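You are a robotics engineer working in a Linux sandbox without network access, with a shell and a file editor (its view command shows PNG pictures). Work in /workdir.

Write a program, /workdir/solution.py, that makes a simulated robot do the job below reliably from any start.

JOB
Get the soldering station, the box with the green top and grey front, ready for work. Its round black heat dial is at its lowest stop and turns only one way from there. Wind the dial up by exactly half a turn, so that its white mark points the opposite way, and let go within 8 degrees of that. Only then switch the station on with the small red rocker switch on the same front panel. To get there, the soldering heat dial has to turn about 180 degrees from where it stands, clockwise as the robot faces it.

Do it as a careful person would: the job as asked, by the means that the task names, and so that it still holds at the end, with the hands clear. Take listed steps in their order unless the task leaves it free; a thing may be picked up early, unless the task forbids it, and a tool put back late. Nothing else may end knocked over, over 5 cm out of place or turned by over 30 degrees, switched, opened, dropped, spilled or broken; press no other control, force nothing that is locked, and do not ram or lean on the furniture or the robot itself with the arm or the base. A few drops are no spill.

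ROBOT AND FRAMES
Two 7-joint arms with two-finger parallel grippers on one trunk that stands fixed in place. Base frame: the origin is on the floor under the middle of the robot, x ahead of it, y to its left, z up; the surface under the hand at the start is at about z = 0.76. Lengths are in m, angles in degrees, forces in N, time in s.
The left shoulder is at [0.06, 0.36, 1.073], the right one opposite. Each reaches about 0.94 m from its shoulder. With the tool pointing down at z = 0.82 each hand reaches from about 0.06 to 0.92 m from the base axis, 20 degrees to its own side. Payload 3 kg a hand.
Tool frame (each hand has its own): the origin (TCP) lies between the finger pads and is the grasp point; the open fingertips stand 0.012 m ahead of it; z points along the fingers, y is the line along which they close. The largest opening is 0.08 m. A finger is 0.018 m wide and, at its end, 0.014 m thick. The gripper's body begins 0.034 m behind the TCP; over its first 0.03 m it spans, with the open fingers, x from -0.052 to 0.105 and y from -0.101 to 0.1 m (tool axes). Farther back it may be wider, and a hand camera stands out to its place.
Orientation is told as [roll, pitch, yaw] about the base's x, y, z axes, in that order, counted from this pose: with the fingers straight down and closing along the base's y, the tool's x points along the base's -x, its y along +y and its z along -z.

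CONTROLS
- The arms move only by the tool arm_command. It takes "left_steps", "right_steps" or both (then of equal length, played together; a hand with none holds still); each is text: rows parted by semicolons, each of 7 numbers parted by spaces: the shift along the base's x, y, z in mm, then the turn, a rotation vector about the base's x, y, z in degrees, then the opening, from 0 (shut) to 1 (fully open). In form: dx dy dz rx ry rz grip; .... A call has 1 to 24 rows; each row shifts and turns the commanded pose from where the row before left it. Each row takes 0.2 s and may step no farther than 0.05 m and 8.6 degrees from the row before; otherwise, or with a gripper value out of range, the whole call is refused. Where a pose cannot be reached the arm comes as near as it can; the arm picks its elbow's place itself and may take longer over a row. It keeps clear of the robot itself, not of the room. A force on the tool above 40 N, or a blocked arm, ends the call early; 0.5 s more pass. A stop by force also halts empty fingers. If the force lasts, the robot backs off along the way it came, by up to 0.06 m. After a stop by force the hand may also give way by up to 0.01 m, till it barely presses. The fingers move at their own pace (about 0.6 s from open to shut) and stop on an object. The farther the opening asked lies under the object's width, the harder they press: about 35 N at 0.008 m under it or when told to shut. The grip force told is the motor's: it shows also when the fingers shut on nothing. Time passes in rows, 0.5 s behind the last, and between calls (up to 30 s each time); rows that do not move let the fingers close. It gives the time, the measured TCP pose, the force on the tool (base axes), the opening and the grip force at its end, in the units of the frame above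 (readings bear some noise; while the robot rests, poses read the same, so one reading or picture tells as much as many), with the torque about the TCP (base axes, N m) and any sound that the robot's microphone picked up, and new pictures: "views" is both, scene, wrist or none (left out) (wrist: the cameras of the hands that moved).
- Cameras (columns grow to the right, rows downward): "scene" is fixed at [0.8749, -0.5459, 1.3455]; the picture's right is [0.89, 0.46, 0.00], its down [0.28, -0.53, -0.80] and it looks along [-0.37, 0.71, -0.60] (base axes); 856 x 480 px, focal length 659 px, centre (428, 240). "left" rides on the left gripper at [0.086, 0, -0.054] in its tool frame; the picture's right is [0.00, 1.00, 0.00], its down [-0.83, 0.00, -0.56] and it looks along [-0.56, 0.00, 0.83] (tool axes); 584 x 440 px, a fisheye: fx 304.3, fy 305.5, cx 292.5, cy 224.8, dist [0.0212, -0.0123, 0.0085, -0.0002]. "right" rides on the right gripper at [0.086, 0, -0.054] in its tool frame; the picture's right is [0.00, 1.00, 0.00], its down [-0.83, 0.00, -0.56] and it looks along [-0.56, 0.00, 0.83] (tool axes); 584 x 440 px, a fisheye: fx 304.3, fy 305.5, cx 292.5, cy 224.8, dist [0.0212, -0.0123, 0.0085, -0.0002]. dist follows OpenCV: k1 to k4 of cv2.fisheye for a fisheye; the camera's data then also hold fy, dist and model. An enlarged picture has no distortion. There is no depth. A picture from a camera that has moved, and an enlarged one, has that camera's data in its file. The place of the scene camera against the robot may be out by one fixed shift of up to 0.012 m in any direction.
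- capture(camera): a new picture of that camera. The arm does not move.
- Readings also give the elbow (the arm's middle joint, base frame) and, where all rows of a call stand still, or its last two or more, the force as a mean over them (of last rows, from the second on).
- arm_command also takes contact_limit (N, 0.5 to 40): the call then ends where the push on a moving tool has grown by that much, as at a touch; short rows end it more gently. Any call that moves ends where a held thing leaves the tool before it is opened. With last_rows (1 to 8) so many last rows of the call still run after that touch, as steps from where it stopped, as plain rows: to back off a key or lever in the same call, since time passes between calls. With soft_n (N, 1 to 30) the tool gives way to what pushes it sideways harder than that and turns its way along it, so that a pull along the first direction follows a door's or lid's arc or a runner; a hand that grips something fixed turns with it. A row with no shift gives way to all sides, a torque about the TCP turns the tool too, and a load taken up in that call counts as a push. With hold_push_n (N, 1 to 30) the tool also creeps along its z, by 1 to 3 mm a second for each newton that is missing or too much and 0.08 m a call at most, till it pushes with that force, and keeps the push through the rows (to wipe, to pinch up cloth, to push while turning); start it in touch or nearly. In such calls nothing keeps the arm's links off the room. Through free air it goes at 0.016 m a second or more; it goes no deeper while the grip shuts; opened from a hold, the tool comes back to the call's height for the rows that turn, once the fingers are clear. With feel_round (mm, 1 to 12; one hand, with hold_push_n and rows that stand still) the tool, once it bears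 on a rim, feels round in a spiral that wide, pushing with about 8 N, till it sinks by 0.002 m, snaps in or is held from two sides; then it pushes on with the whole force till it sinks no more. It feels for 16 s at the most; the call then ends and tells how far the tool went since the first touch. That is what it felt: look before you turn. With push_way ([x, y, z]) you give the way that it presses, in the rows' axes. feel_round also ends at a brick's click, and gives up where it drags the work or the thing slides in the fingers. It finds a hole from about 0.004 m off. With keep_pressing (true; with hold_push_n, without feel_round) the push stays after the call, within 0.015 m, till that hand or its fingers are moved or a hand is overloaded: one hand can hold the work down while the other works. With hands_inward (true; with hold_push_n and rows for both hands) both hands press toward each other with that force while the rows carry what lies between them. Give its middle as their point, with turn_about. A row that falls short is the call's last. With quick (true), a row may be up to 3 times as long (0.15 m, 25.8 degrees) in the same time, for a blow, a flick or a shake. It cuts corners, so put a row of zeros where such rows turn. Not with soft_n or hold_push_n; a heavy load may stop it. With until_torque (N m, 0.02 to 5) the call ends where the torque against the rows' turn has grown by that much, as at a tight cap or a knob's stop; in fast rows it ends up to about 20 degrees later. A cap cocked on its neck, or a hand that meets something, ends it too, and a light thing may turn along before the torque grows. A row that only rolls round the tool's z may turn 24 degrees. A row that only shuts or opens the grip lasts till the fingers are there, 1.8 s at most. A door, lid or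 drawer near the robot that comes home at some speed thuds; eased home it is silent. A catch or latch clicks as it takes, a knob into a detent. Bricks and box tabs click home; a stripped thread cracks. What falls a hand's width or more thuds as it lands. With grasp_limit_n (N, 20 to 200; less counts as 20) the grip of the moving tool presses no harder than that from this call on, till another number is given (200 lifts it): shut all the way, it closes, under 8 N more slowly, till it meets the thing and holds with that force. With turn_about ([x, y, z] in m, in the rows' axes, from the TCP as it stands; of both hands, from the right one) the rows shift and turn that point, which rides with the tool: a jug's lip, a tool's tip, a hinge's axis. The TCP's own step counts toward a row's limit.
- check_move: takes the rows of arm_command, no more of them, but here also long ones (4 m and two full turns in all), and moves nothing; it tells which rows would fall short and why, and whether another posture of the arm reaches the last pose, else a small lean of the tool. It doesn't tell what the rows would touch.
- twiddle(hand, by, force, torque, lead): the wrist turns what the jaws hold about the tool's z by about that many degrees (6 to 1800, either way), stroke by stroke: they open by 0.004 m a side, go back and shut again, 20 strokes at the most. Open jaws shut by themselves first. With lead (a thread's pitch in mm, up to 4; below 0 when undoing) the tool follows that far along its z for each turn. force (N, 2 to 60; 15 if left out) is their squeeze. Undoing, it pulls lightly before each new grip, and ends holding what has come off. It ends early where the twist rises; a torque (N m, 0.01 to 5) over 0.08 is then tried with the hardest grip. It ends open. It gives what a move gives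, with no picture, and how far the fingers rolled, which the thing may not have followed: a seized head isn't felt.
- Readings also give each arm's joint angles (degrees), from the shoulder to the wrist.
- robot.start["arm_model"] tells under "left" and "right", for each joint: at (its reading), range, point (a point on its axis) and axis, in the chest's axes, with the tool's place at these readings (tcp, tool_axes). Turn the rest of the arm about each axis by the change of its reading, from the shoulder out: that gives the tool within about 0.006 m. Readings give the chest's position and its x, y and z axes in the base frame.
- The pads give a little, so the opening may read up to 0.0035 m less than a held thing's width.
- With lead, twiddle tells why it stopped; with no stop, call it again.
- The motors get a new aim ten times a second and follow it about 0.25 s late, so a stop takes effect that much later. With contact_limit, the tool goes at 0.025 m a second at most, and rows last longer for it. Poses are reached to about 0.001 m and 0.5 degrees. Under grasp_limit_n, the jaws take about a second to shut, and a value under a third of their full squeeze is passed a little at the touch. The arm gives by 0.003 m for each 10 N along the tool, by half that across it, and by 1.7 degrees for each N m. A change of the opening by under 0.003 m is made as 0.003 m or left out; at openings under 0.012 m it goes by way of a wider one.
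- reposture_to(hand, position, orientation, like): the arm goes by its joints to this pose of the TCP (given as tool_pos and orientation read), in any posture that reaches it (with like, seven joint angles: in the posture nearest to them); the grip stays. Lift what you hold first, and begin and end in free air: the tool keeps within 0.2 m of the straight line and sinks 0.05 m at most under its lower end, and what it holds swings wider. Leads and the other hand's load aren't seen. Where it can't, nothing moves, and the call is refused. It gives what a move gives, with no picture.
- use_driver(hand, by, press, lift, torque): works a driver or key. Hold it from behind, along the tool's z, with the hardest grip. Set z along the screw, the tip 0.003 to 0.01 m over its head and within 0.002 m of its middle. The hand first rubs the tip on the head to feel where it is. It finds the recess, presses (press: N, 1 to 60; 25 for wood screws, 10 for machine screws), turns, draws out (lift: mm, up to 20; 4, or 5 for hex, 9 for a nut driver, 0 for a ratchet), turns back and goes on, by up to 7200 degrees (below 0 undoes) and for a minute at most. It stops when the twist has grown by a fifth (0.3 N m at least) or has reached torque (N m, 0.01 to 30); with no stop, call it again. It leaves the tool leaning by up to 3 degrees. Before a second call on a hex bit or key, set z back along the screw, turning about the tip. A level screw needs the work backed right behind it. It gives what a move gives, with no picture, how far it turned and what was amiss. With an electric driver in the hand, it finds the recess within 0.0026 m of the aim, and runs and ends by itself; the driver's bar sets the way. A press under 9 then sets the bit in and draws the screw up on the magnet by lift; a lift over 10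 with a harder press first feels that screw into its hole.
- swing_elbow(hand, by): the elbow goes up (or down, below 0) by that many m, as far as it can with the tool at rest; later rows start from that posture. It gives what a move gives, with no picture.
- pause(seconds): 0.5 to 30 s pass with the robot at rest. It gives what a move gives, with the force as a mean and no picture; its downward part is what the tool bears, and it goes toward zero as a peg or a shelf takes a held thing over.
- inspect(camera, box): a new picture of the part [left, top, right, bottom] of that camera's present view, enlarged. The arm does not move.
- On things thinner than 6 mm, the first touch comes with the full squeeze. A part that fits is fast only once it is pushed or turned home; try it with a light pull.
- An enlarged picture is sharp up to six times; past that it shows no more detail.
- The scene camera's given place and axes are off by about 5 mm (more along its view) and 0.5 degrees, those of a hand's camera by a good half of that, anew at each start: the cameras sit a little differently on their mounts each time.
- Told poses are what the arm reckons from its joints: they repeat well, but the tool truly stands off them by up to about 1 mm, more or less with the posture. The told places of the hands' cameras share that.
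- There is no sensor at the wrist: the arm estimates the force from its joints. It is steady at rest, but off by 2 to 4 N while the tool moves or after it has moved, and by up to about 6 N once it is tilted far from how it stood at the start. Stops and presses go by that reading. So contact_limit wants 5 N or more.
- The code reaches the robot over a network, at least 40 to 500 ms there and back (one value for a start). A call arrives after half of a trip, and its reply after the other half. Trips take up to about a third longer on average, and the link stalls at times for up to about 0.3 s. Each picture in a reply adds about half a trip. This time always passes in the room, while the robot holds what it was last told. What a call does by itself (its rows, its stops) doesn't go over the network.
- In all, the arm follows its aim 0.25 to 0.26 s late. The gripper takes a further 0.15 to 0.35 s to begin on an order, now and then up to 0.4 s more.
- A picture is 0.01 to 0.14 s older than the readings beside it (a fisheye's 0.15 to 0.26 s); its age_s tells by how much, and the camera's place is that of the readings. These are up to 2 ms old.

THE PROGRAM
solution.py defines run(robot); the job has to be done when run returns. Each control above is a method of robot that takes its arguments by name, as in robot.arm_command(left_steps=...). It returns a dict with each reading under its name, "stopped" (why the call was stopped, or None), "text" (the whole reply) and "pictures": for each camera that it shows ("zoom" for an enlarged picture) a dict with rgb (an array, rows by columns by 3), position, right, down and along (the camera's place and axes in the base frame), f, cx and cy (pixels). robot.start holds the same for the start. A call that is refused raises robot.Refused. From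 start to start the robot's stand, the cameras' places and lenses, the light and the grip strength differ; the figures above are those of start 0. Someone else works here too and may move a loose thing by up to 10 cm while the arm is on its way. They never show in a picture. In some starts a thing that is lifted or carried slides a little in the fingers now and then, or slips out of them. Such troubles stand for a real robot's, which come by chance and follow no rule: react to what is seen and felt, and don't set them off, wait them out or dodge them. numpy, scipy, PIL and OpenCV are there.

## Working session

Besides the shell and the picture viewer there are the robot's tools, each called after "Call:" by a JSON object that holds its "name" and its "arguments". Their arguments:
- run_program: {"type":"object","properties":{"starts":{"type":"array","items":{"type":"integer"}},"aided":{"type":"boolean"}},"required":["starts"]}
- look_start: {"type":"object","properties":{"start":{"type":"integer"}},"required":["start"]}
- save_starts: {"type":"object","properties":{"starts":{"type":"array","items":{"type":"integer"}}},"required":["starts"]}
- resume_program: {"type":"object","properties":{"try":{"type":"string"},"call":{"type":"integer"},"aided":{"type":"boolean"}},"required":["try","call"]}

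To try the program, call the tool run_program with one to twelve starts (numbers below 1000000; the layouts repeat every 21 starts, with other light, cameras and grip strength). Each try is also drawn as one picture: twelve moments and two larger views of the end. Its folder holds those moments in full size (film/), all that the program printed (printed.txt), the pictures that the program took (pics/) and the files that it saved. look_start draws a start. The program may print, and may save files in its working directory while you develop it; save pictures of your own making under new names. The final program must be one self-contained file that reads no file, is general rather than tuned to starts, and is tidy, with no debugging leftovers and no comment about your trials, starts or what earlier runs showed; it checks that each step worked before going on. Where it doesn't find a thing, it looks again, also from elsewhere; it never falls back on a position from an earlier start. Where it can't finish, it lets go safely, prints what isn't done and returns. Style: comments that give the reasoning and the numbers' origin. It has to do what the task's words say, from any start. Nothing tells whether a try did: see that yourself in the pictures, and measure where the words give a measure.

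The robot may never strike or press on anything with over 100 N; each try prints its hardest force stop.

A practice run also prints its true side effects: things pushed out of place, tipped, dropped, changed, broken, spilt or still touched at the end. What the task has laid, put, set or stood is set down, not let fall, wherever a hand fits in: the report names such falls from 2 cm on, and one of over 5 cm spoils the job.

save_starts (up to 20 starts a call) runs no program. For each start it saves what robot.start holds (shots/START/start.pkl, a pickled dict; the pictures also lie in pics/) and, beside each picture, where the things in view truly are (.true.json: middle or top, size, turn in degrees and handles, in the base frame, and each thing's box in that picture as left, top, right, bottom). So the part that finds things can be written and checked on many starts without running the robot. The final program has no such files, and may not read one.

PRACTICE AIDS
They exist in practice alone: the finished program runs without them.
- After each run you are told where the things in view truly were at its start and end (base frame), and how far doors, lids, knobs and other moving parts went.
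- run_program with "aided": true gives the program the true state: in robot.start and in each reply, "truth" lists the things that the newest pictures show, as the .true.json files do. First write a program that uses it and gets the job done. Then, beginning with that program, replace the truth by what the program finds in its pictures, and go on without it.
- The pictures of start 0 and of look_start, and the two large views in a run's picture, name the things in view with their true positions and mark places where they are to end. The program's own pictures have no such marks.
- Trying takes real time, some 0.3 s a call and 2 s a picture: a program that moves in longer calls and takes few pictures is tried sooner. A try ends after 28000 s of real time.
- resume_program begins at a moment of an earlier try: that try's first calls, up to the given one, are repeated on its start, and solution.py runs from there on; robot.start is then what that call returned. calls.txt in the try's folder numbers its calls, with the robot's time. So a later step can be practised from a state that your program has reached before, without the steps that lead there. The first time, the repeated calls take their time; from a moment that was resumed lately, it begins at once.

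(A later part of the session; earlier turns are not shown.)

```bash
mkdir -p /workdir/dev && cd /workdir && cat > dev/lib.py <<'EOF'
import numpy as np, cv2, pickle
from scipy.spatial.transform import Rotation as Rot
R0 = np.diag([-1.0, 1.0, -1.0])
def ori(rpy): return Rot.from_euler('xyz', rpy, degrees=True).as_matrix() @ R0
def rpy(R): return Rot.from_matrix(R @ R0.T).as_euler('xyz', degrees=True)
def rv(v): return Rot.from_rotvec(np.asarray(v,float), degrees=True).as_matrix()
class Arm:
    def __init__(s, robot, hand):
        s.robot, s.hand, s.last, s.grip = robot, hand, robot.start, 1.0
        s.sync()
    def sync(s):
        s.p = np.array(s.last[s.hand+'_tool_pos'], float); s.R = ori(s.last[s.hand+'_orientation'])
    def rows(s, p, R, grip, step=0.04, turn=7.0):
        d = np.asarray(p)-s.p; w = Rot.from_matrix(R@s.R.T).as_rotvec(degrees=True)
        n = int(max(1, np.ceil(np.linalg.norm(d)/step), np.ceil(np.linalg.norm(w)/turn)))
        return [list(d/n*1000)+list(w/n)+[grip]]*n
    def go(s, p, R=None, grip=None, step=0.04, turn=7.0, **kw):
        R = s.R if R is None else R
        s.grip = s.grip if grip is None else grip
        rows = s.rows(p, R, s.grip, step, turn)
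        for i in range(0, len(rows), 24):
            txt = '; '.join(' '.join('%.3f'%v for v in r) for r in rows[i:i+24])
            s.last = s.robot.arm_command(**{s.hand+'_steps': txt}, **kw)
            if s.last['stopped']:
                print('STOP', s.last['stopped']); s.sync(); return s.last
        s.p, s.R = np.array(p,float), R
        return s.last
    def show(s, tag=''):
        r=s.last; h=s.hand
        print(tag, 't',r['t'],'pos',r[h+'_tool_pos'],'cmd',np.round(s.p,4),'ori',r[h+'_orientation'],'cmd',np.round(rpy(s.R),1),'F',r[h+'_ft_force'],'T',r[h+'_torque'],'w',r[h+'_gripper_width'],'g',r[h+'_grasp_force'],'q',r[h+'_joint angles'])
EOF
cat > dev/e1.py <<'EOF'
def run(robot):
    a = Arm(robot,'right')
    pics=[]
    def snap(zoom=None):
        r=robot.capture(camera='right'); pics.append(r['pictures']['right'])
        for z in zoom or []:
            r=robot.inspect(camera='right',box=z); pics.append(r['pictures']['zoom'])
        print(r['text'])
    a.go([0.62,-0.05,0.98]); a.show(); print(a.last['text']); snap()
    a.go([0.70,-0.03,0.93],ori([0,-20,0])); a.show(); snap([[200,130,400,280]])
    a.go([0.72,-0.03,0.87],ori([0,-30,0])); a.show(); snap([[200,150,400,300]])
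    a.go([0.70,-0.04,0.84],ori([0,-25,0])); a.show(); snap([[200,150,400,300]])
    r=robot.capture(camera='scene'); pics.append(r['pictures']['scene'])
    r=robot.inspect(camera='scene',box=[520,280,720,440]); pics.append(r['pictures']['zoom'])
    a.go([0.62,-0.03,0.90],ori([0,-25,0])); a.show(); snap()
    pickle.dump(pics,open('e1.pkl','wb'))
EOF
cat dev/lib.py dev/e1.py > solution.py
```

```text
(no output)
```

Call:
{"name": "run_program", "arguments": {"starts": [0]}}

```text
start 0: the program ran to its end; ended at 9 s after 15 calls; force stops 0; side effects: none; picture: runs/003_start0/film.png
truly, at the start (base frame, m): soldering heat dial middle [0.794, 0.008, 0.793], turned to 0.0 degrees (shut 0.0, open 270.0); soldering station switch middle [0.795, -0.053, 0.786], turned to -24.0 degrees (shut -24.0, open 24.0); white charging case lid middle [0.774, 0.216, 0.863], turned to -0.0 degrees (shut 0.0, open 105.0); cleaning cloth middle [0.669, 0.304, 0.772], its own corners [[0.633, 0.37, 0.763], [0.628, 0.364, 0.769], [0.611, 0.359, 0.772], [0.633, 0.37, 0.78]], 28% lying open; earbud charging case middle [0.797, 0.222, 0.863], turned 104.0 degrees; cell tester middle [0.615, 0.17, 0.786], turned -90.0 degrees; solder reel middle [0.67, -0.28, 0.774], turned -90.0 degrees; spray bottle trigger middle [0.833, -0.281, 0.985], turned to -0.0 degrees (shut 0.0, open 20.0); metal spudger middle [0.572, 0.315, 0.762], turned -102.0 degrees; precision screwdriver middle [0.546, 0.319, 0.764], turned 76.0 degrees; cell test button middle [0.58, 0.141, 0.784], slid to -0.0 (shut 0.0, open 0.002); white earbud middle [0.632, 0.386, 0.767], turned 162.0 degrees; cleaning brush middle [0.51, 0.331, 0.767], turned -88.0 degrees; finished repairs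 tray middle [0.59, -0.41, 0.774], turned -90.0 degrees; spray bottle middle [0.82, -0.315, 0.895], turned -110.0 degrees; silicone ear tip middle [0.626, 0.401, 0.765], turned 162.0 degrees
truly, at the end (base frame, m): soldering heat dial middle [0.794, 0.008, 0.793], turned to 0.0 degrees (shut 0.0, open 270.0); soldering station switch middle [0.795, -0.053, 0.786], turned to -24.0 degrees (shut -24.0, open 24.0); charging circuit board middle [0.61, -0.015, 0.762], turned -82.0 degrees; length of solder wire middle [0.671, -0.051, 0.76], turned -80.0 degrees; alcohol dispenser middle [0.695, 0.05, 0.799], turned -90.0 degrees; charging circuit board middle [0.545, -0.005, 0.762], turned -104.0 degrees; soldering iron middle [0.634, -0.15, 0.794], turned -180.0 degrees; soldering iron stand middle [0.642, -0.166, 0.781], turned -180.0 degrees; white charging case lid middle [0.774, 0.216, 0.863], turned to -0.0 degrees (shut 0.0, open 105.0); silicone ear tip middle [0.53, 0.09, 0.763], turned -98.0 degrees; cell test button middle [0.58, 0.141, 0.784], slid to -0.0 (shut 0.0, open 0.002); cleaning cloth middle [0.669, 0.304, 0.772], its own corners [[0.633, 0.37, 0.763], [0.628, 0.364, 0.769], [0.611, 0.359, 0.772], [0.633, 0.37, 0.78]], 28% lying open; earbud charging case middle [0.797, 0.222, 0.863], turned 104.0 degrees; cell tester middle [0.615, 0.17, 0.786], turned -90.0 degrees; metal spudger middle [0.572, 0.315, 0.762], turned -102.0 degrees; precision screwdriver middle [0.546, 0.319, 0.764], turned 76.0 degrees
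truly, parts that move: soldering heat dial turns from 0 (shut) to 270 (open) degrees: 0 at the start, 0 to 0 on the way, 0 at the end; soldering station switch turns from -24 (shut) to 24 (open) degrees: -24 at the start, -24 to -24 on the way, -24 at the end; white charging case lid turns from 0 (shut) to 105 (open) degrees: -0 at the start, -0 to -0 on the way, -0 at the end; spray bottle trigger turns from 0 (shut) to 20 (open) degrees: -0 at the start, -0 to -0 on the way, -0 at the end; cell test button slides from 0 (shut) to 2 (open) mm: -0 at the start, -0 to -0 on the way, -0 at the end
 t 2.0 pos [0.62, -0.0497, 0.979] cmd [ 0.62 -0.05  0.98] ori [-0.2, 0.1, 0.0] cmd [0. 0. 0.] F [0.8, -1.3, -0.7] T [0.17, -0.05, -0.06] w 0.08 g 0.0 q [20.4, 21.4, 9.6, 103.7, -4.4, 55.4, 31.9]
t: 2.0
left_tool_pos: [0.6219, 0.2693, 0.9754]
left_orientation: [0.0, 0.0, -0.1]
left_ft_force: [-0.2, -1.0, 0.5]
left_torque: [0.01, 0.22, -0.17]
left_gripper_width: 0.08
left_grasp_force: 0.1
left_joint angles: [4.6, 10.0, 4.6, 120.6, -1.0, 49.4, 9.8]
left_elbow: [0.195, 0.3422, 1.3699]
right_tool_pos: [0.62, -0.0497, 0.979]
right_orientation: [-0.2, 0.1, 0.0]
right_ft_force: [0.8, -1.3, -0.7]
right_torque: [0.17, -0.05, -0.06]
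right_gripper_width: 0.08
right_grasp_force: 0.0
right_joint angles: [20.4, 21.4, 9.6, 103.7, -4.4, 55.4, 31.9]
right_elbow: [0.234, -0.281, 1.3379]
right joints allow a turn about the tool's z of: [90.0, -270.0]
chest position: [-0.0, -0.0, 1.073]
chest axes: [[1.0, 0.0, -0.0001], [0.0, 1.0, 0.0001], [0.0001, -0.0001, 1.0]]
taken
 t 3.7 pos [0.6996, -0.0294, 0.9303] cmd [ 0.7  -0.03  0.93] ori [-0.2, -19.9, 0.1] cmd [  0. -20.   0.] F [1.6, -1.0, -0.6] T [0.12, 0.07, 0.0] w 0.08 g 0.1 q [26.5, 31.6, 1.8, 100.3, -19.7, 31.9, 43.2]
2.73 times; it has an f, cx and cy of its own
 t 5.2 pos [0.7204, -0.0305, 0.8705] cmd [ 0.72 -0.03  0.87] ori [0.0, -29.9, -0.1] cmd [  0. -30.   0.] F [-0.2, -0.4, -0.6] T [0.0, -0.14, -0.08] w 0.08 g 0.0 q [34.1, 39.7, -9.2, 100.4, -30.5, 15.8, 56.2]
2.76 times; it has an f, cx and cy of its own
 t 6.7 pos [0.7003, -0.04, 0.8402] cmd [ 0.7  -0.04  0.84] ori [0.1, -25.1, -0.1] cmd [  0. -25.   0.] F [-0.1, -0.9, 0.0] T [0.12, -0.19, 0.03] w 0.08 g 0.1 q [31.2, 40.1, -5.8, 103.1, -28.1, 16.3, 53.2]
2.76 times; it has an f, cx and cy of its own
 t 8.8 pos [0.6204, -0.0301, 0.8994] cmd [ 0.62 -0.03  0.9 ] ori [0.1, -25.3, -0.2] cmd [  0. -25.   0.] F [0.3, -1.6, -2.4] T [0.21, -0.01, 0.11] w 0.08 g 0.1 q [38.6, 24.7, -9.0, 119.0, -31.8, 17.2, 60.2]
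taken
```

```bash
cd /workdir; ls -R runs/003_start0; cat runs/003_start0/calls.txt; python3 -c "
import pickle
from PIL import Image
P=pickle.load(open('runs/003_start0/e1.pkl','rb'))
W=Image.new('RGB',(600*3,450*4))
for i,p in enumerate(P):
    print(p['rgb'].shape,p['f'],p['cx'],p['cy'],p['position'],p['along'])
    im=Image.fromarray(p['rgb']); im.thumbnail((600,450)); W.paste(im,((i%3)*600,(i//3)*450))
W.save('/tmp/a.png')
"
```

```text
runs/003_start0:
calls.txt
e1.pkl
film
film.png
pics
printed.txt
solution.py

runs/003_start0/film:
00_0s.png
01_0s.png
02_5s.png
03_5s.png
04_5s.png
05_5s.png
06_7s.png
07_7s.png
08_7s.png
09_7s.png
10_9s.png
11_9s.png

runs/003_start0/pics:
000_left.json
000_left.png
000_right.json
000_right.png
000_scene.json
000_scene.png
002_right.json
002_right.png
004_right.json
004_right.png
005_zoom.json
005_zoom.png
008_right.json
008_right.png
009_zoom.json
009_zoom.png
011_right.json
011_right.png
012_zoom.json
012_zoom.png
013_scene.json
013_scene.png
014_zoom.json
014_zoom.png
016_right.json
016_right.png
1 2.0 s arm_command
2 2.2 s capture
3 3.7 s arm_command
4 3.9 s capture
5 4.1 s inspect
6 5.2 s arm_command
7 5.4 s capture
8 5.6 s inspect
9 6.7 s arm_command
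10 6.8 s capture
11 7.0 s inspect
12 7.2 s capture
13 7.5 s inspect
14 8.8 s arm_command
15 9.0 s capture
(440, 584, 3) 304.3 292.5 224.8 [ 0.5335 -0.0492  1.0333] [ 0.5606 -0.0021 -0.8281]
(440, 584, 3) 304.3 292.5 224.8 [ 0.6001 -0.029   0.9516] [ 0.8099 -0.0025 -0.5867]
(584, 584, 3) 830.4 268.4 351.4 [ 0.6001 -0.0291  0.9515] [ 0.8099 -0.0025 -0.5866]
(440, 584, 3) 304.3 292.5 224.8 [ 0.6183 -0.0296  0.874 ] [ 0.8991 -0.0029 -0.4379]
(584, 584, 3) 840.6 268.3 291.3 [ 0.6183 -0.0298  0.874 ] [ 0.8992 -0.0032 -0.4375]
(440, 584, 3) 304.3 292.5 224.8 [ 0.5988 -0.0392  0.8525] [ 0.8595 -0.0017 -0.5112]
(584, 584, 3) 840.6 268.3 291.3 [ 0.5989 -0.0394  0.8525] [ 0.8594 -0.0021 -0.5114]
(480, 856, 3) 659.4 428.0 240.0 [ 0.8749 -0.5459  1.3455] [-0.3701  0.712  -0.5967]
(480, 856, 3) 1978.2 -148.0 -120.0 [ 0.8749 -0.5459  1.3455] [-0.3701  0.712  -0.5967]
(440, 584, 3) 304.3 292.5 224.8 [ 0.5189 -0.0295  0.9116] [ 0.8601 -0.0022 -0.5101]
```

View /tmp/a.png

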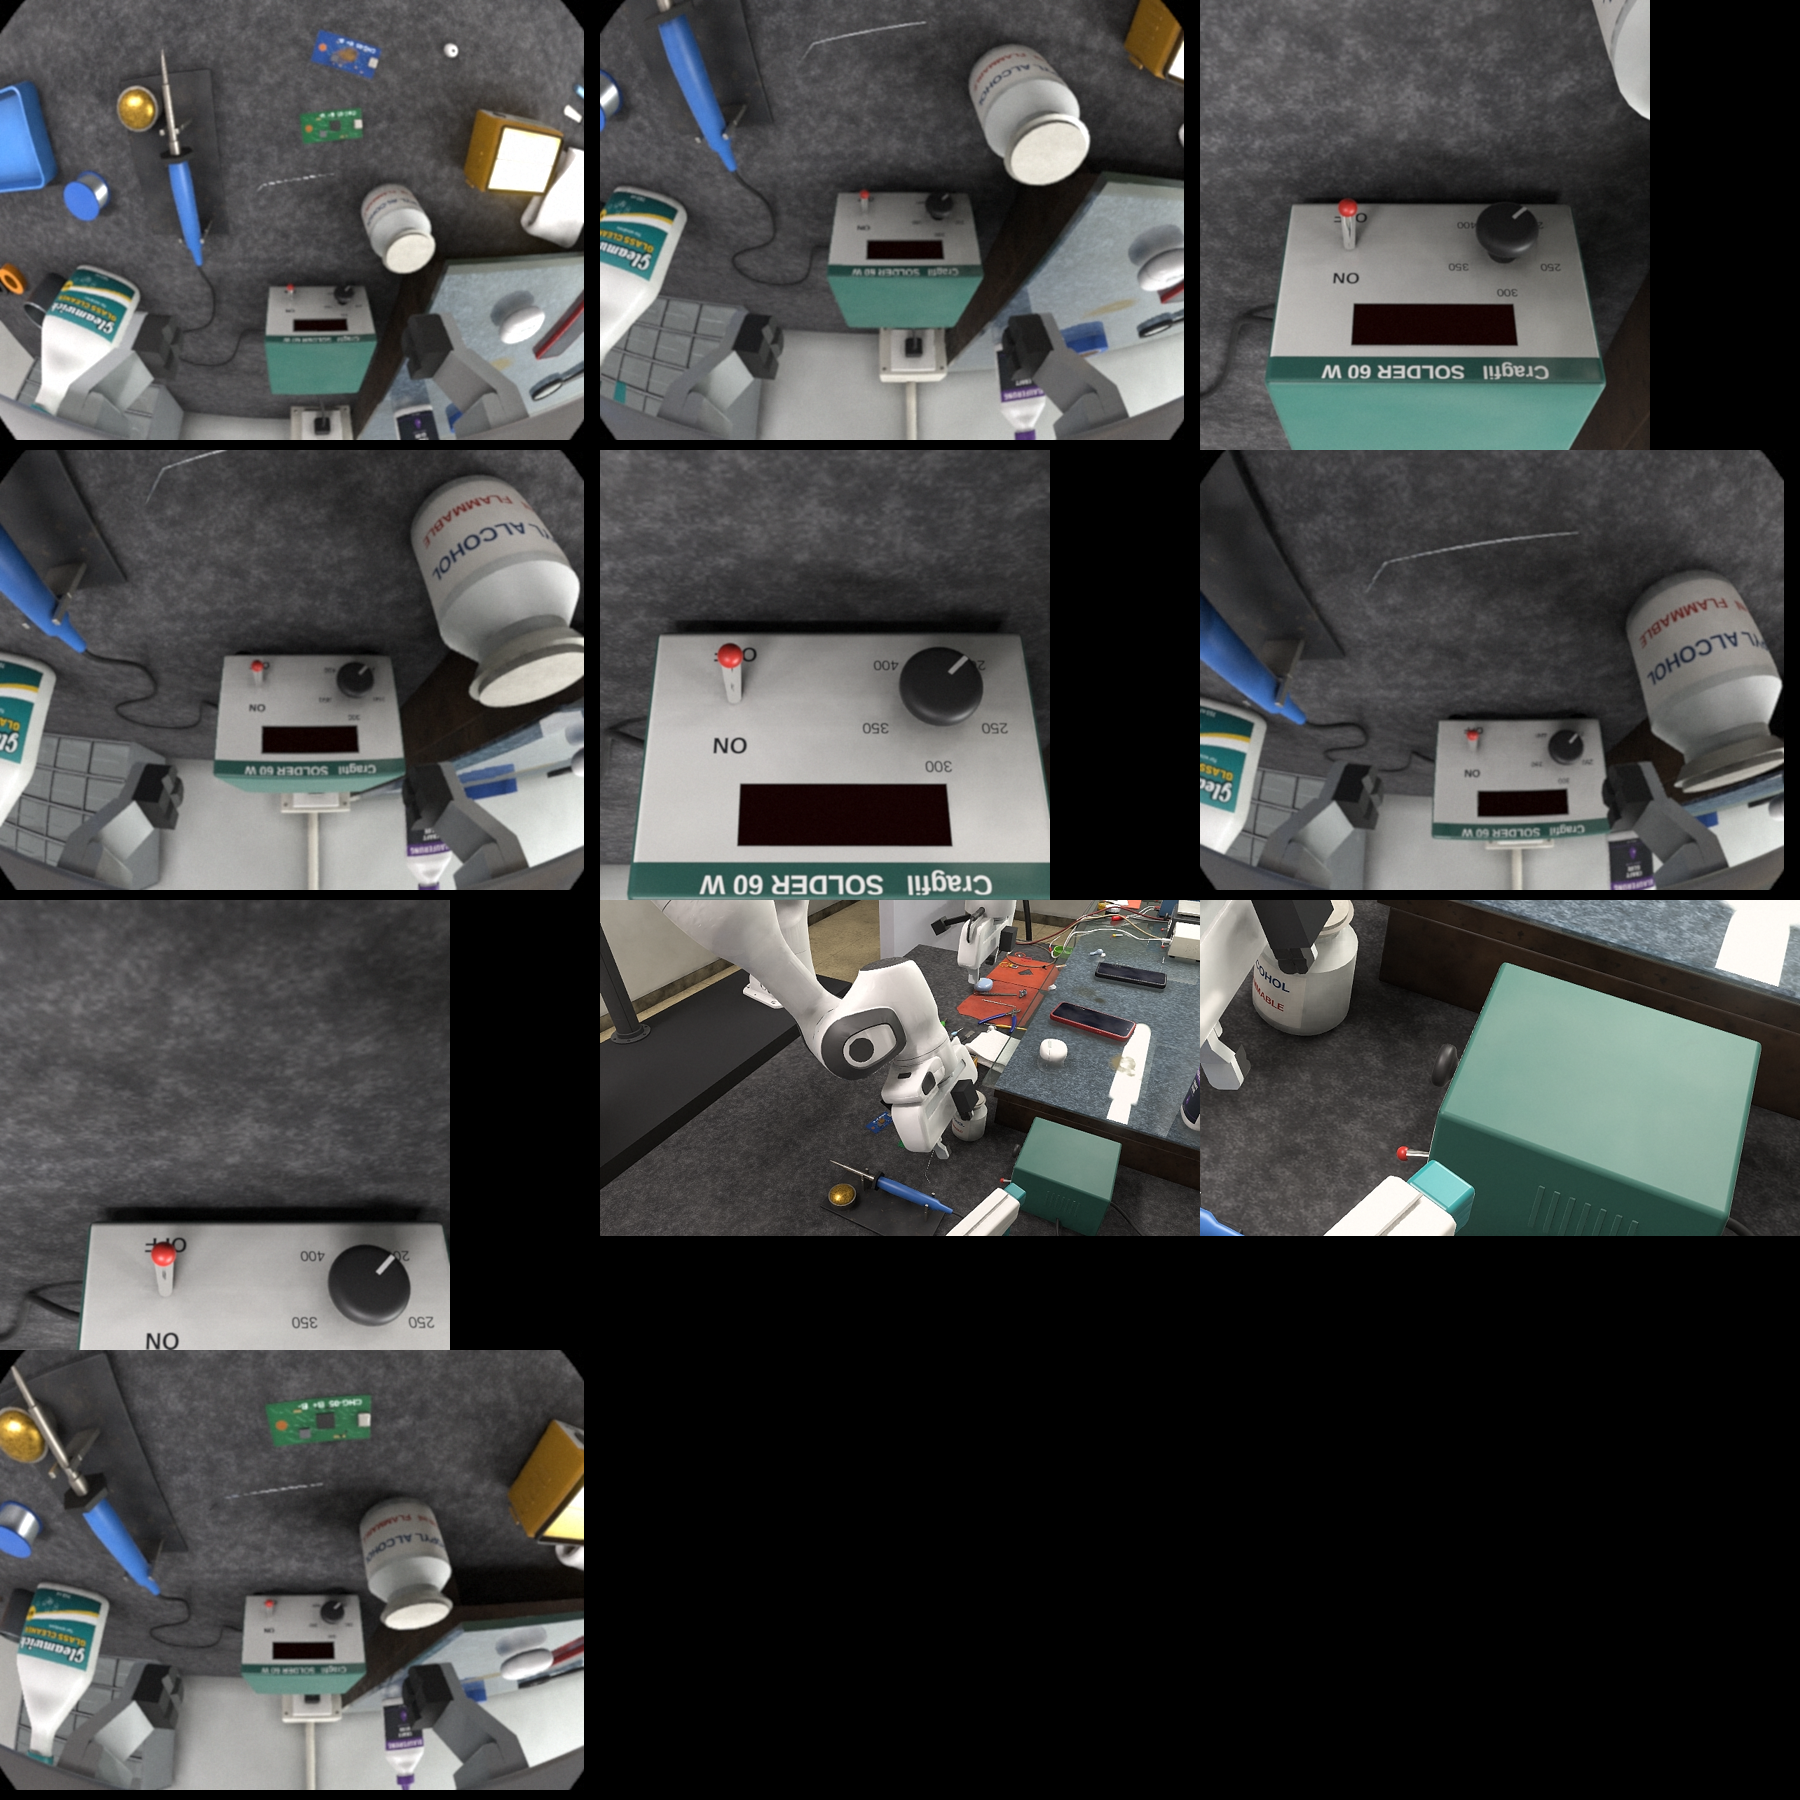

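```bash
cd /workdir && cat >> dev/lib.py <<'EOF'
def rays(pic, px):
    px=np.atleast_2d(np.asarray(px,float))
    x=(px[:,0]-pic['cx'])/pic['f']; y=(px[:,1]-pic['cy'])/pic.get('fy',pic['f'])
    if pic.get('model')=='fisheye':
        rd=np.hypot(x,y)+1e-12; th=rd.copy(); k=pic['dist']
        for _ in range(10): th=rd/(1+k[0]*th**2+k[1]*th**4+k[2]*th**6+k[3]*th**8)
        v=np.stack([x/rd*np.sin(th),y/rd*np.sin(th),np.cos(th)],1)
    else:
        v=np.stack([x,y,np.ones_like(x)],1); v/=np.linalg.norm(v,axis=1)[:,None]
    return v@np.array([pic['right'],pic['down'],pic['along']])
def project(pic,P):
    P=np.asarray(P,float); v=(P-pic['position'])@np.array([pic['right'],pic['down'],pic['along']]).T
    if pic.get('model')=='fisheye':
        r=np.hypot(v[...,0],v[...,1])+1e-12; th=np.arctan2(r,v[...,2]); k=pic['dist']
        s=th*(1+k[0]*th**2+k[1]*th**4+k[2]*th**6+k[3]*th**8)/r
    else: s=1/v[...,2]
    return np.stack([pic['cx']+pic['f']*v[...,0]*s,pic['cy']+pic.get('fy',pic['f'])*v[...,1]*s],-1)
def tri(pairs):
    A=np.zeros((3,3));b=np.zeros(3)
    for pic,px in pairs:
        d=rays(pic,px)[0]; M=np.eye(3)-np.outer(d,d); A+=M; b+=M@pic['position']
    return np.linalg.solve(A,b)
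def on_plane(pic,px,axis,val):
    d=rays(pic,px); t=(val-pic['position'][axis])/d[:,axis]; return pic['position']+t[:,None]*d
EOF
cat > dev/e2.py <<'EOF'
def run(robot):
    a = Arm(robot,'right'); 
    out=[]
    def zoom(cam,P,half):
        pic=robot.capture(camera=cam)['pictures'][cam]
        c=project(pic,P); H,W=pic['rgb'].shape[:2]
        box=[int(max(0,c[0]-half[0])),int(max(0,c[1]-half[1])),int(min(W,c[0]+half[0])),int(min(H,c[1]+half[1]))]
        r=robot.inspect(camera=cam,box=box); 
        out.append((pic,r['pictures']['zoom'],r['right_tool_pos'],r['right_orientation'],r['right_gripper_width']))
    sc=robot.start['pictures']['scene']
    # side and front views of the hand as the scene camera sees it
    P=np.array([0.60,-0.03,0.98]); al=P-sc['position']; al/=np.linalg.norm(al)
    y=al; z=np.array([0,0,-1.0]); z-=y*(y@z); z/=np.linalg.norm(z)
    R=np.stack([np.cross(y,z),y,z],1); print(rpy(R))
    a.go([0.6,-0.15,1.0]); a.go(P,R,0.35); a.show(); zoom('scene',P-0.06*z,(200,130))
    x=-al; R=np.stack([x,np.cross(z,x),z],1); print(rpy(R))
    a.go(P,R); a.show(); zoom('scene',P-0.06*z,(200,130))
    x=al; R=np.stack([x,np.cross(z,x),z],1); print(rpy(R))
    a.go(P,ori([0,0,0])); a.go(P,R); a.show(); zoom('scene',P-0.06*z,(200,130))
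    a.go(P,ori([0,0,0]),1.0)
    for p,o in [([0.80,0.06,0.98],[0,0,0]),([0.80,-0.06,0.95],[0,0,0]),([0.86,0.0,0.95],[0,10,0]),([0.74,-0.06,0.90],[10,-20,30]),([0.76,-0.06,0.86],[10,-25,50])]:
        a.go(p,ori(o)); a.show(); zoom('right',[0.78,0.04,0.82],(130,130))
    pickle.dump(out,open('e2.pkl','wb'))
EOF
cat dev/lib.py dev/e2.py > solution.py
```

```text
(no output)
```

Call:
{"name": "run_program", "arguments": {"starts": [0]}}

```text
start 0: the program crashed; ended at 4 s after 4 calls; force stops 0; side effects: none; picture: runs/004_start0/film.png
truly, at the start (base frame, m): soldering heat dial middle [0.794, 0.008, 0.793], turned to 0.0 degrees (shut 0.0, open 270.0); soldering station switch middle [0.795, -0.053, 0.786], turned to -24.0 degrees (shut -24.0, open 24.0); white charging case lid middle [0.774, 0.216, 0.863], turned to -0.0 degrees (shut 0.0, open 105.0); cleaning cloth middle [0.669, 0.304, 0.772], its own corners [[0.633, 0.37, 0.763], [0.628, 0.364, 0.769], [0.611, 0.359, 0.772], [0.633, 0.37, 0.78]], 28% lying open; earbud charging case middle [0.797, 0.222, 0.863], turned 104.0 degrees; cell tester middle [0.615, 0.17, 0.786], turned -90.0 degrees; solder reel middle [0.67, -0.28, 0.774], turned -90.0 degrees; spray bottle trigger middle [0.833, -0.281, 0.985], turned to -0.0 degrees (shut 0.0, open 20.0); metal spudger middle [0.572, 0.315, 0.762], turned -102.0 degrees; precision screwdriver middle [0.546, 0.319, 0.764], turned 76.0 degrees; cell test button middle [0.58, 0.141, 0.784], slid to -0.0 (shut 0.0, open 0.002); white earbud middle [0.632, 0.386, 0.767], turned 162.0 degrees; cleaning brush middle [0.51, 0.331, 0.767], turned -88.0 degrees; finished repairs tray middle [0.59, -0.41, 0.774], turned -90.0 degrees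; spray bottle middle [0.82, -0.315, 0.895], turned -110.0 degrees; silicone ear tip middle [0.626, 0.401, 0.765], turned 162.0 degrees
truly, at the end (base frame, m): soldering heat dial middle [0.794, 0.008, 0.793], turned to 0.0 degrees (shut 0.0, open 270.0); soldering station switch middle [0.795, -0.053, 0.786], turned to -24.0 degrees (shut -24.0, open 24.0); white charging case lid middle [0.774, 0.216, 0.863], turned to -0.0 degrees (shut 0.0, open 105.0); cleaning cloth middle [0.669, 0.304, 0.772], its own corners [[0.633, 0.37, 0.763], [0.628, 0.364, 0.769], [0.611, 0.359, 0.772], [0.633, 0.37, 0.78]], 28% lying open; earbud charging case middle [0.797, 0.222, 0.863], turned 104.0 degrees; cell tester middle [0.615, 0.17, 0.786], turned -90.0 degrees; charging circuit board middle [0.61, -0.015, 0.762], turned -82.0 degrees; alcohol dispenser middle [0.695, 0.05, 0.799], turned -90.0 degrees; metal spudger middle [0.572, 0.315, 0.762], turned -102.0 degrees; charging circuit board middle [0.545, -0.005, 0.762], turned -104.0 degrees; precision screwdriver middle [0.546, 0.319, 0.764], turned 76.0 degrees; length of solder wire middle [0.671, -0.051, 0.76], turned -80.0 degrees; soldering iron middle [0.634, -0.15, 0.794], turned -180.0 degrees; cell test button middle [0.58, 0.141, 0.784], slid to -0.0 (shut 0.0, open 0.002); white earbud middle [0.632, 0.386, 0.767], turned 162.0 degrees; earbud stem cover middle [0.63, 0.376, 0.763], turned 162.0 degrees
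truly, parts that move: soldering heat dial turns from 0 (shut) to 270 (open) degrees: 0 at the start, 0 to 0 on the way, 0 at the end; soldering station switch turns from -24 (shut) to 24 (open) degrees: -24 at the start, -24 to -24 on the way, -24 at the end; white charging case lid turns from 0 (shut) to 105 (open) degrees: -0 at the start, -0 to -0 on the way, -0 at the end; spray bottle trigger turns from 0 (shut) to 20 (open) degrees: -0 at the start, -0 to -0 on the way, -0 at the end; cell test button slides from 0 (shut) to 2 (open) mm: -0 at the start, -0 to -0 on the way, -0 at the end
[-32.01548612   0.          28.0511546 ]
 t 3.5 pos [0.6001, -0.0311, 0.9796] cmd [ 0.6  -0.03  0.98] ori [-32.1, 0.0, 28.1] cmd [-32.    0.   28.1] F [2.1, -2.2, -0.6] T [0.14, 0.19, -0.11] w 0.0279 g 0.1 q [31.4, 24.1, 9.2, 100.7, -38.3, 68.2, 30.6]
Traceback (most recent call last):
  File "solution.py", line 69, in run
    a.go([0.6,-0.15,1.0]); a.go(P,R,0.35); a.show(); zoom('scene',P-0.06*z,(200,130))
                                                     ~~~~^^^^^^^^^^^^^^^^^^^^^^^^^^^^
  File "solution.py", line 63, in zoom
    out.append((pic,r['pictures']['zoom'],r['right_tool_pos'],r['right_orientation'],r['right_gripper_width']))
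                                          ~^^^^^^^^^^^^^^^^^^
KeyError: 'right_tool_pos'
```

```bash
cd /workdir && sed -i "s/r\['right_tool_pos'\],r\['right_orientation'\],r\['right_gripper_width'\]/a.last['right_tool_pos'],a.last['right_orientation'],a.last['right_gripper_width']/" dev/e2.py && cat dev/lib.py dev/e2.py > solution.py
```

```text
(no output)
```

Call:
{"name": "run_program", "arguments": {"starts": [0]}}

```text
start 0: the program ran to its end; ended at 30 s after 27 calls; force stops 0; side effects: none; picture: runs/005_start0/film.png
truly, at the start (base frame, m): soldering heat dial middle [0.794, 0.008, 0.793], turned to 0.0 degrees (shut 0.0, open 270.0); soldering station switch middle [0.795, -0.053, 0.786], turned to -24.0 degrees (shut -24.0, open 24.0); white charging case lid middle [0.774, 0.216, 0.863], turned to -0.0 degrees (shut 0.0, open 105.0); cleaning cloth middle [0.669, 0.304, 0.772], its own corners [[0.633, 0.37, 0.763], [0.628, 0.364, 0.769], [0.611, 0.359, 0.772], [0.633, 0.37, 0.78]], 28% lying open; earbud charging case middle [0.797, 0.222, 0.863], turned 104.0 degrees; cell tester middle [0.615, 0.17, 0.786], turned -90.0 degrees; solder reel middle [0.67, -0.28, 0.774], turned -90.0 degrees; spray bottle trigger middle [0.833, -0.281, 0.985], turned to -0.0 degrees (shut 0.0, open 20.0); metal spudger middle [0.572, 0.315, 0.762], turned -102.0 degrees; precision screwdriver middle [0.546, 0.319, 0.764], turned 76.0 degrees; cell test button middle [0.58, 0.141, 0.784], slid to -0.0 (shut 0.0, open 0.002); white earbud middle [0.632, 0.386, 0.767], turned 162.0 degrees; cleaning brush middle [0.51, 0.331, 0.767], turned -88.0 degrees; finished repairs tray middle [0.59, -0.41, 0.774], turned -90.0 degrees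; spray bottle middle [0.82, -0.315, 0.895], turned -110.0 degrees; silicone ear tip middle [0.626, 0.401, 0.765], turned 162.0 degrees
truly, at the end (base frame, m): soldering heat dial middle [0.794, 0.008, 0.793], turned to 0.0 degrees (shut 0.0, open 270.0); soldering station switch middle [0.795, -0.053, 0.786], turned to -24.0 degrees (shut -24.0, open 24.0); soldering iron middle [0.634, -0.15, 0.794], turned -180.0 degrees; length of solder wire middle [0.671, -0.051, 0.76], turned -80.0 degrees; soldering iron stand middle [0.642, -0.166, 0.781], turned -180.0 degrees; charging circuit board middle [0.61, -0.015, 0.762], turned -82.0 degrees; alcohol dispenser middle [0.695, 0.05, 0.799], turned -90.0 degrees; solder reel middle [0.67, -0.28, 0.774], turned -90.0 degrees; white charging case lid middle [0.774, 0.216, 0.863], turned to -0.0 degrees (shut 0.0, open 105.0); charging circuit board middle [0.545, -0.005, 0.762], turned -104.0 degrees; cleaning cloth middle [0.669, 0.304, 0.772], its own corners [[0.633, 0.37, 0.763], [0.628, 0.364, 0.769], [0.611, 0.359, 0.772], [0.633, 0.37, 0.78]], 28% lying open; earbud charging case middle [0.797, 0.222, 0.863], turned 104.0 degrees; cell tester middle [0.615, 0.17, 0.786], turned -90.0 degrees; soldering station middle [0.87, -0.02, 0.805], turned -90.0 degrees; metal spudger middle [0.572, 0.315, 0.762], turned -102.0 degrees; precision screwdriver middle [0.546, 0.319, 0.764], turned 76.0 degrees
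truly, parts that move: soldering heat dial turns from 0 (shut) to 270 (open) degrees: 0 at the start, 0 to 0 on the way, 0 at the end; soldering station switch turns from -24 (shut) to 24 (open) degrees: -24 at the start, -24 to -24 on the way, -24 at the end; white charging case lid turns from 0 (shut) to 105 (open) degrees: -0 at the start, -0 to -0 on the way, -0 at the end; spray bottle trigger turns from 0 (shut) to 20 (open) degrees: -0 at the start, -0 to -0 on the way, -0 at the end; cell test button slides from 0 (shut) to 2 (open) mm: -0 at the start, -0 to -0 on the way, -0 at the end
[-32.01548612   0.          28.0511546 ]
 t 3.5 pos [0.6001, -0.0311, 0.9796] cmd [ 0.6  -0.03  0.98] ori [-32.1, 0.0, 28.1] cmd [-32.    0.   28.1] F [2.1, -2.2, -0.6] T [0.14, 0.19, -0.11] w 0.0279 g 0.1 q [31.4, 24.1, 9.2, 100.7, -38.3, 68.2, 30.6]
[  0.          32.01548612 118.0511546 ]
 t 7.2 pos [0.5997, -0.0303, 0.9791] cmd [ 0.6  -0.03  0.98] ori [0.1, 32.1, 118.2] cmd [  0.   32.  118.1] F [1.2, -2.3, -0.9] T [0.14, 0.09, -0.16] w 0.0279 g 0.1 q [23.4, 25.1, 18.6, 100.3, -42.0, 70.2, -57.4]
[  0.         -32.01548612 -61.9488454 ]
 t 14.5 pos [0.5998, -0.0302, 0.9807] cmd [ 0.6  -0.03  0.98] ori [0.1, -31.9, -62.1] cmd [  0.  -32.  -61.9] F [1.0, -1.2, -0.6] T [0.03, 0.0, 0.02] w 0.0279 g 0.0 q [43.2, 23.7, -4.4, 101.2, -32.7, 65.8, 117.6]
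 t 19.6 pos [0.7521, 0.0376, 0.9789] cmd [0.8  0.06 0.98] ori [0.2, 0.2, 0.1] cmd [0. 0. 0.] F [2.4, -2.3, 0.0] T [0.2, 0.08, 0.09] w 0.0798 g 0.2 q [27.5, 65.0, 7.6, 29.4, -6.7, 85.8, 31.1]
 t 22.4 pos [0.7519, -0.0826, 0.9497] cmd [ 0.8  -0.06  0.95] ori [0.2, 0.2, 0.1] cmd [0. 0. 0.] F [0.7, -1.0, -0.7] T [0.22, -0.01, 0.0] w 0.0798 g 0.1 q [18.9, 43.0, 4.2, 72.5, -2.9, 64.6, 23.1]
 t 24.3 pos [0.7814, -0.0516, 0.9489] cmd [0.86 0.   0.95] ori [0.0, 5.1, 0.1] cmd [ 0. 10.  0.] F [0.7, -2.3, -0.8] T [0.3, -0.02, -0.05] w 0.0798 g 0.1 q [21.4, 68.6, 4.4, 26.1, -2.0, 90.0, 23.2]
 t 27.2 pos [0.6615, -0.1117, 0.8996] cmd [ 0.74 -0.06  0.9 ] ori [10.3, -25.1, 29.1] cmd [ 10. -20.  30.] F [0.2, -0.6, -1.6] T [0.15, -0.14, -0.09] w 0.0798 g 0.1 q [-5.3, 27.3, 27.9, 121.1, 12.7, 12.1, -25.8]
 t 29.6 pos [0.6824, -0.1126, 0.859] cmd [ 0.76 -0.06  0.86] ori [10.4, -30.1, 48.8] cmd [ 10. -25.  50.] F [-1.0, -1.1, -0.5] T [0.18, -0.25, -0.05] w 0.0798 g 0.0 q [-18.2, 40.3, 39.4, 114.2, 9.4, 15.2, -50.2]
```

```bash
cd /workdir; cat > /tmp/v.py <<'EOF'
import sys; sys.path.insert(0,'/workdir/dev')
from lib import *
from PIL import Image
P=pickle.load(open('runs/005_start0/e2.pkl','rb'))
W=Image.new('RGB',(856*2,560*2))
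for i,(pic,z,pos,o,w) in enumerate(P[:3]):
    im=z['rgb'].copy(); R=ori(o); pos=np.array(pos)
    ax=0 if i==0 else 1
    for u in np.arange(-0.12,0.121,0.02):
        for v in np.arange(-0.16,0.021,0.02):
            q=project(z,pos+R[:,ax]*u+R[:,2]*v)
            cv2.circle(im,(int(round(q[0])),int(round(q[1]))),4 if abs(u)<1e-6 and abs(v)<1e-6 else 2,(255,0,0) if abs(u)<1e-6 or abs(v)<1e-6 else (255,255,0),-1)
    print(im.shape)
    W.paste(Image.fromarray(im),((i%2)*856,(i//2)*560))
W.save('/tmp/a.png')
W=Image.new('RGB',(584*3,440*2))
for i,(pic,z,pos,o,w) in enumerate(P[3:]):
    W.paste(Image.fromarray(pic['rgb']),((i%3)*584,(i//3)*440))
W.save('/tmp/b.png')
EOF
python3 /tmp/v.py
```

```text
(480, 856, 3)
(480, 856, 3)
(480, 856, 3)
```

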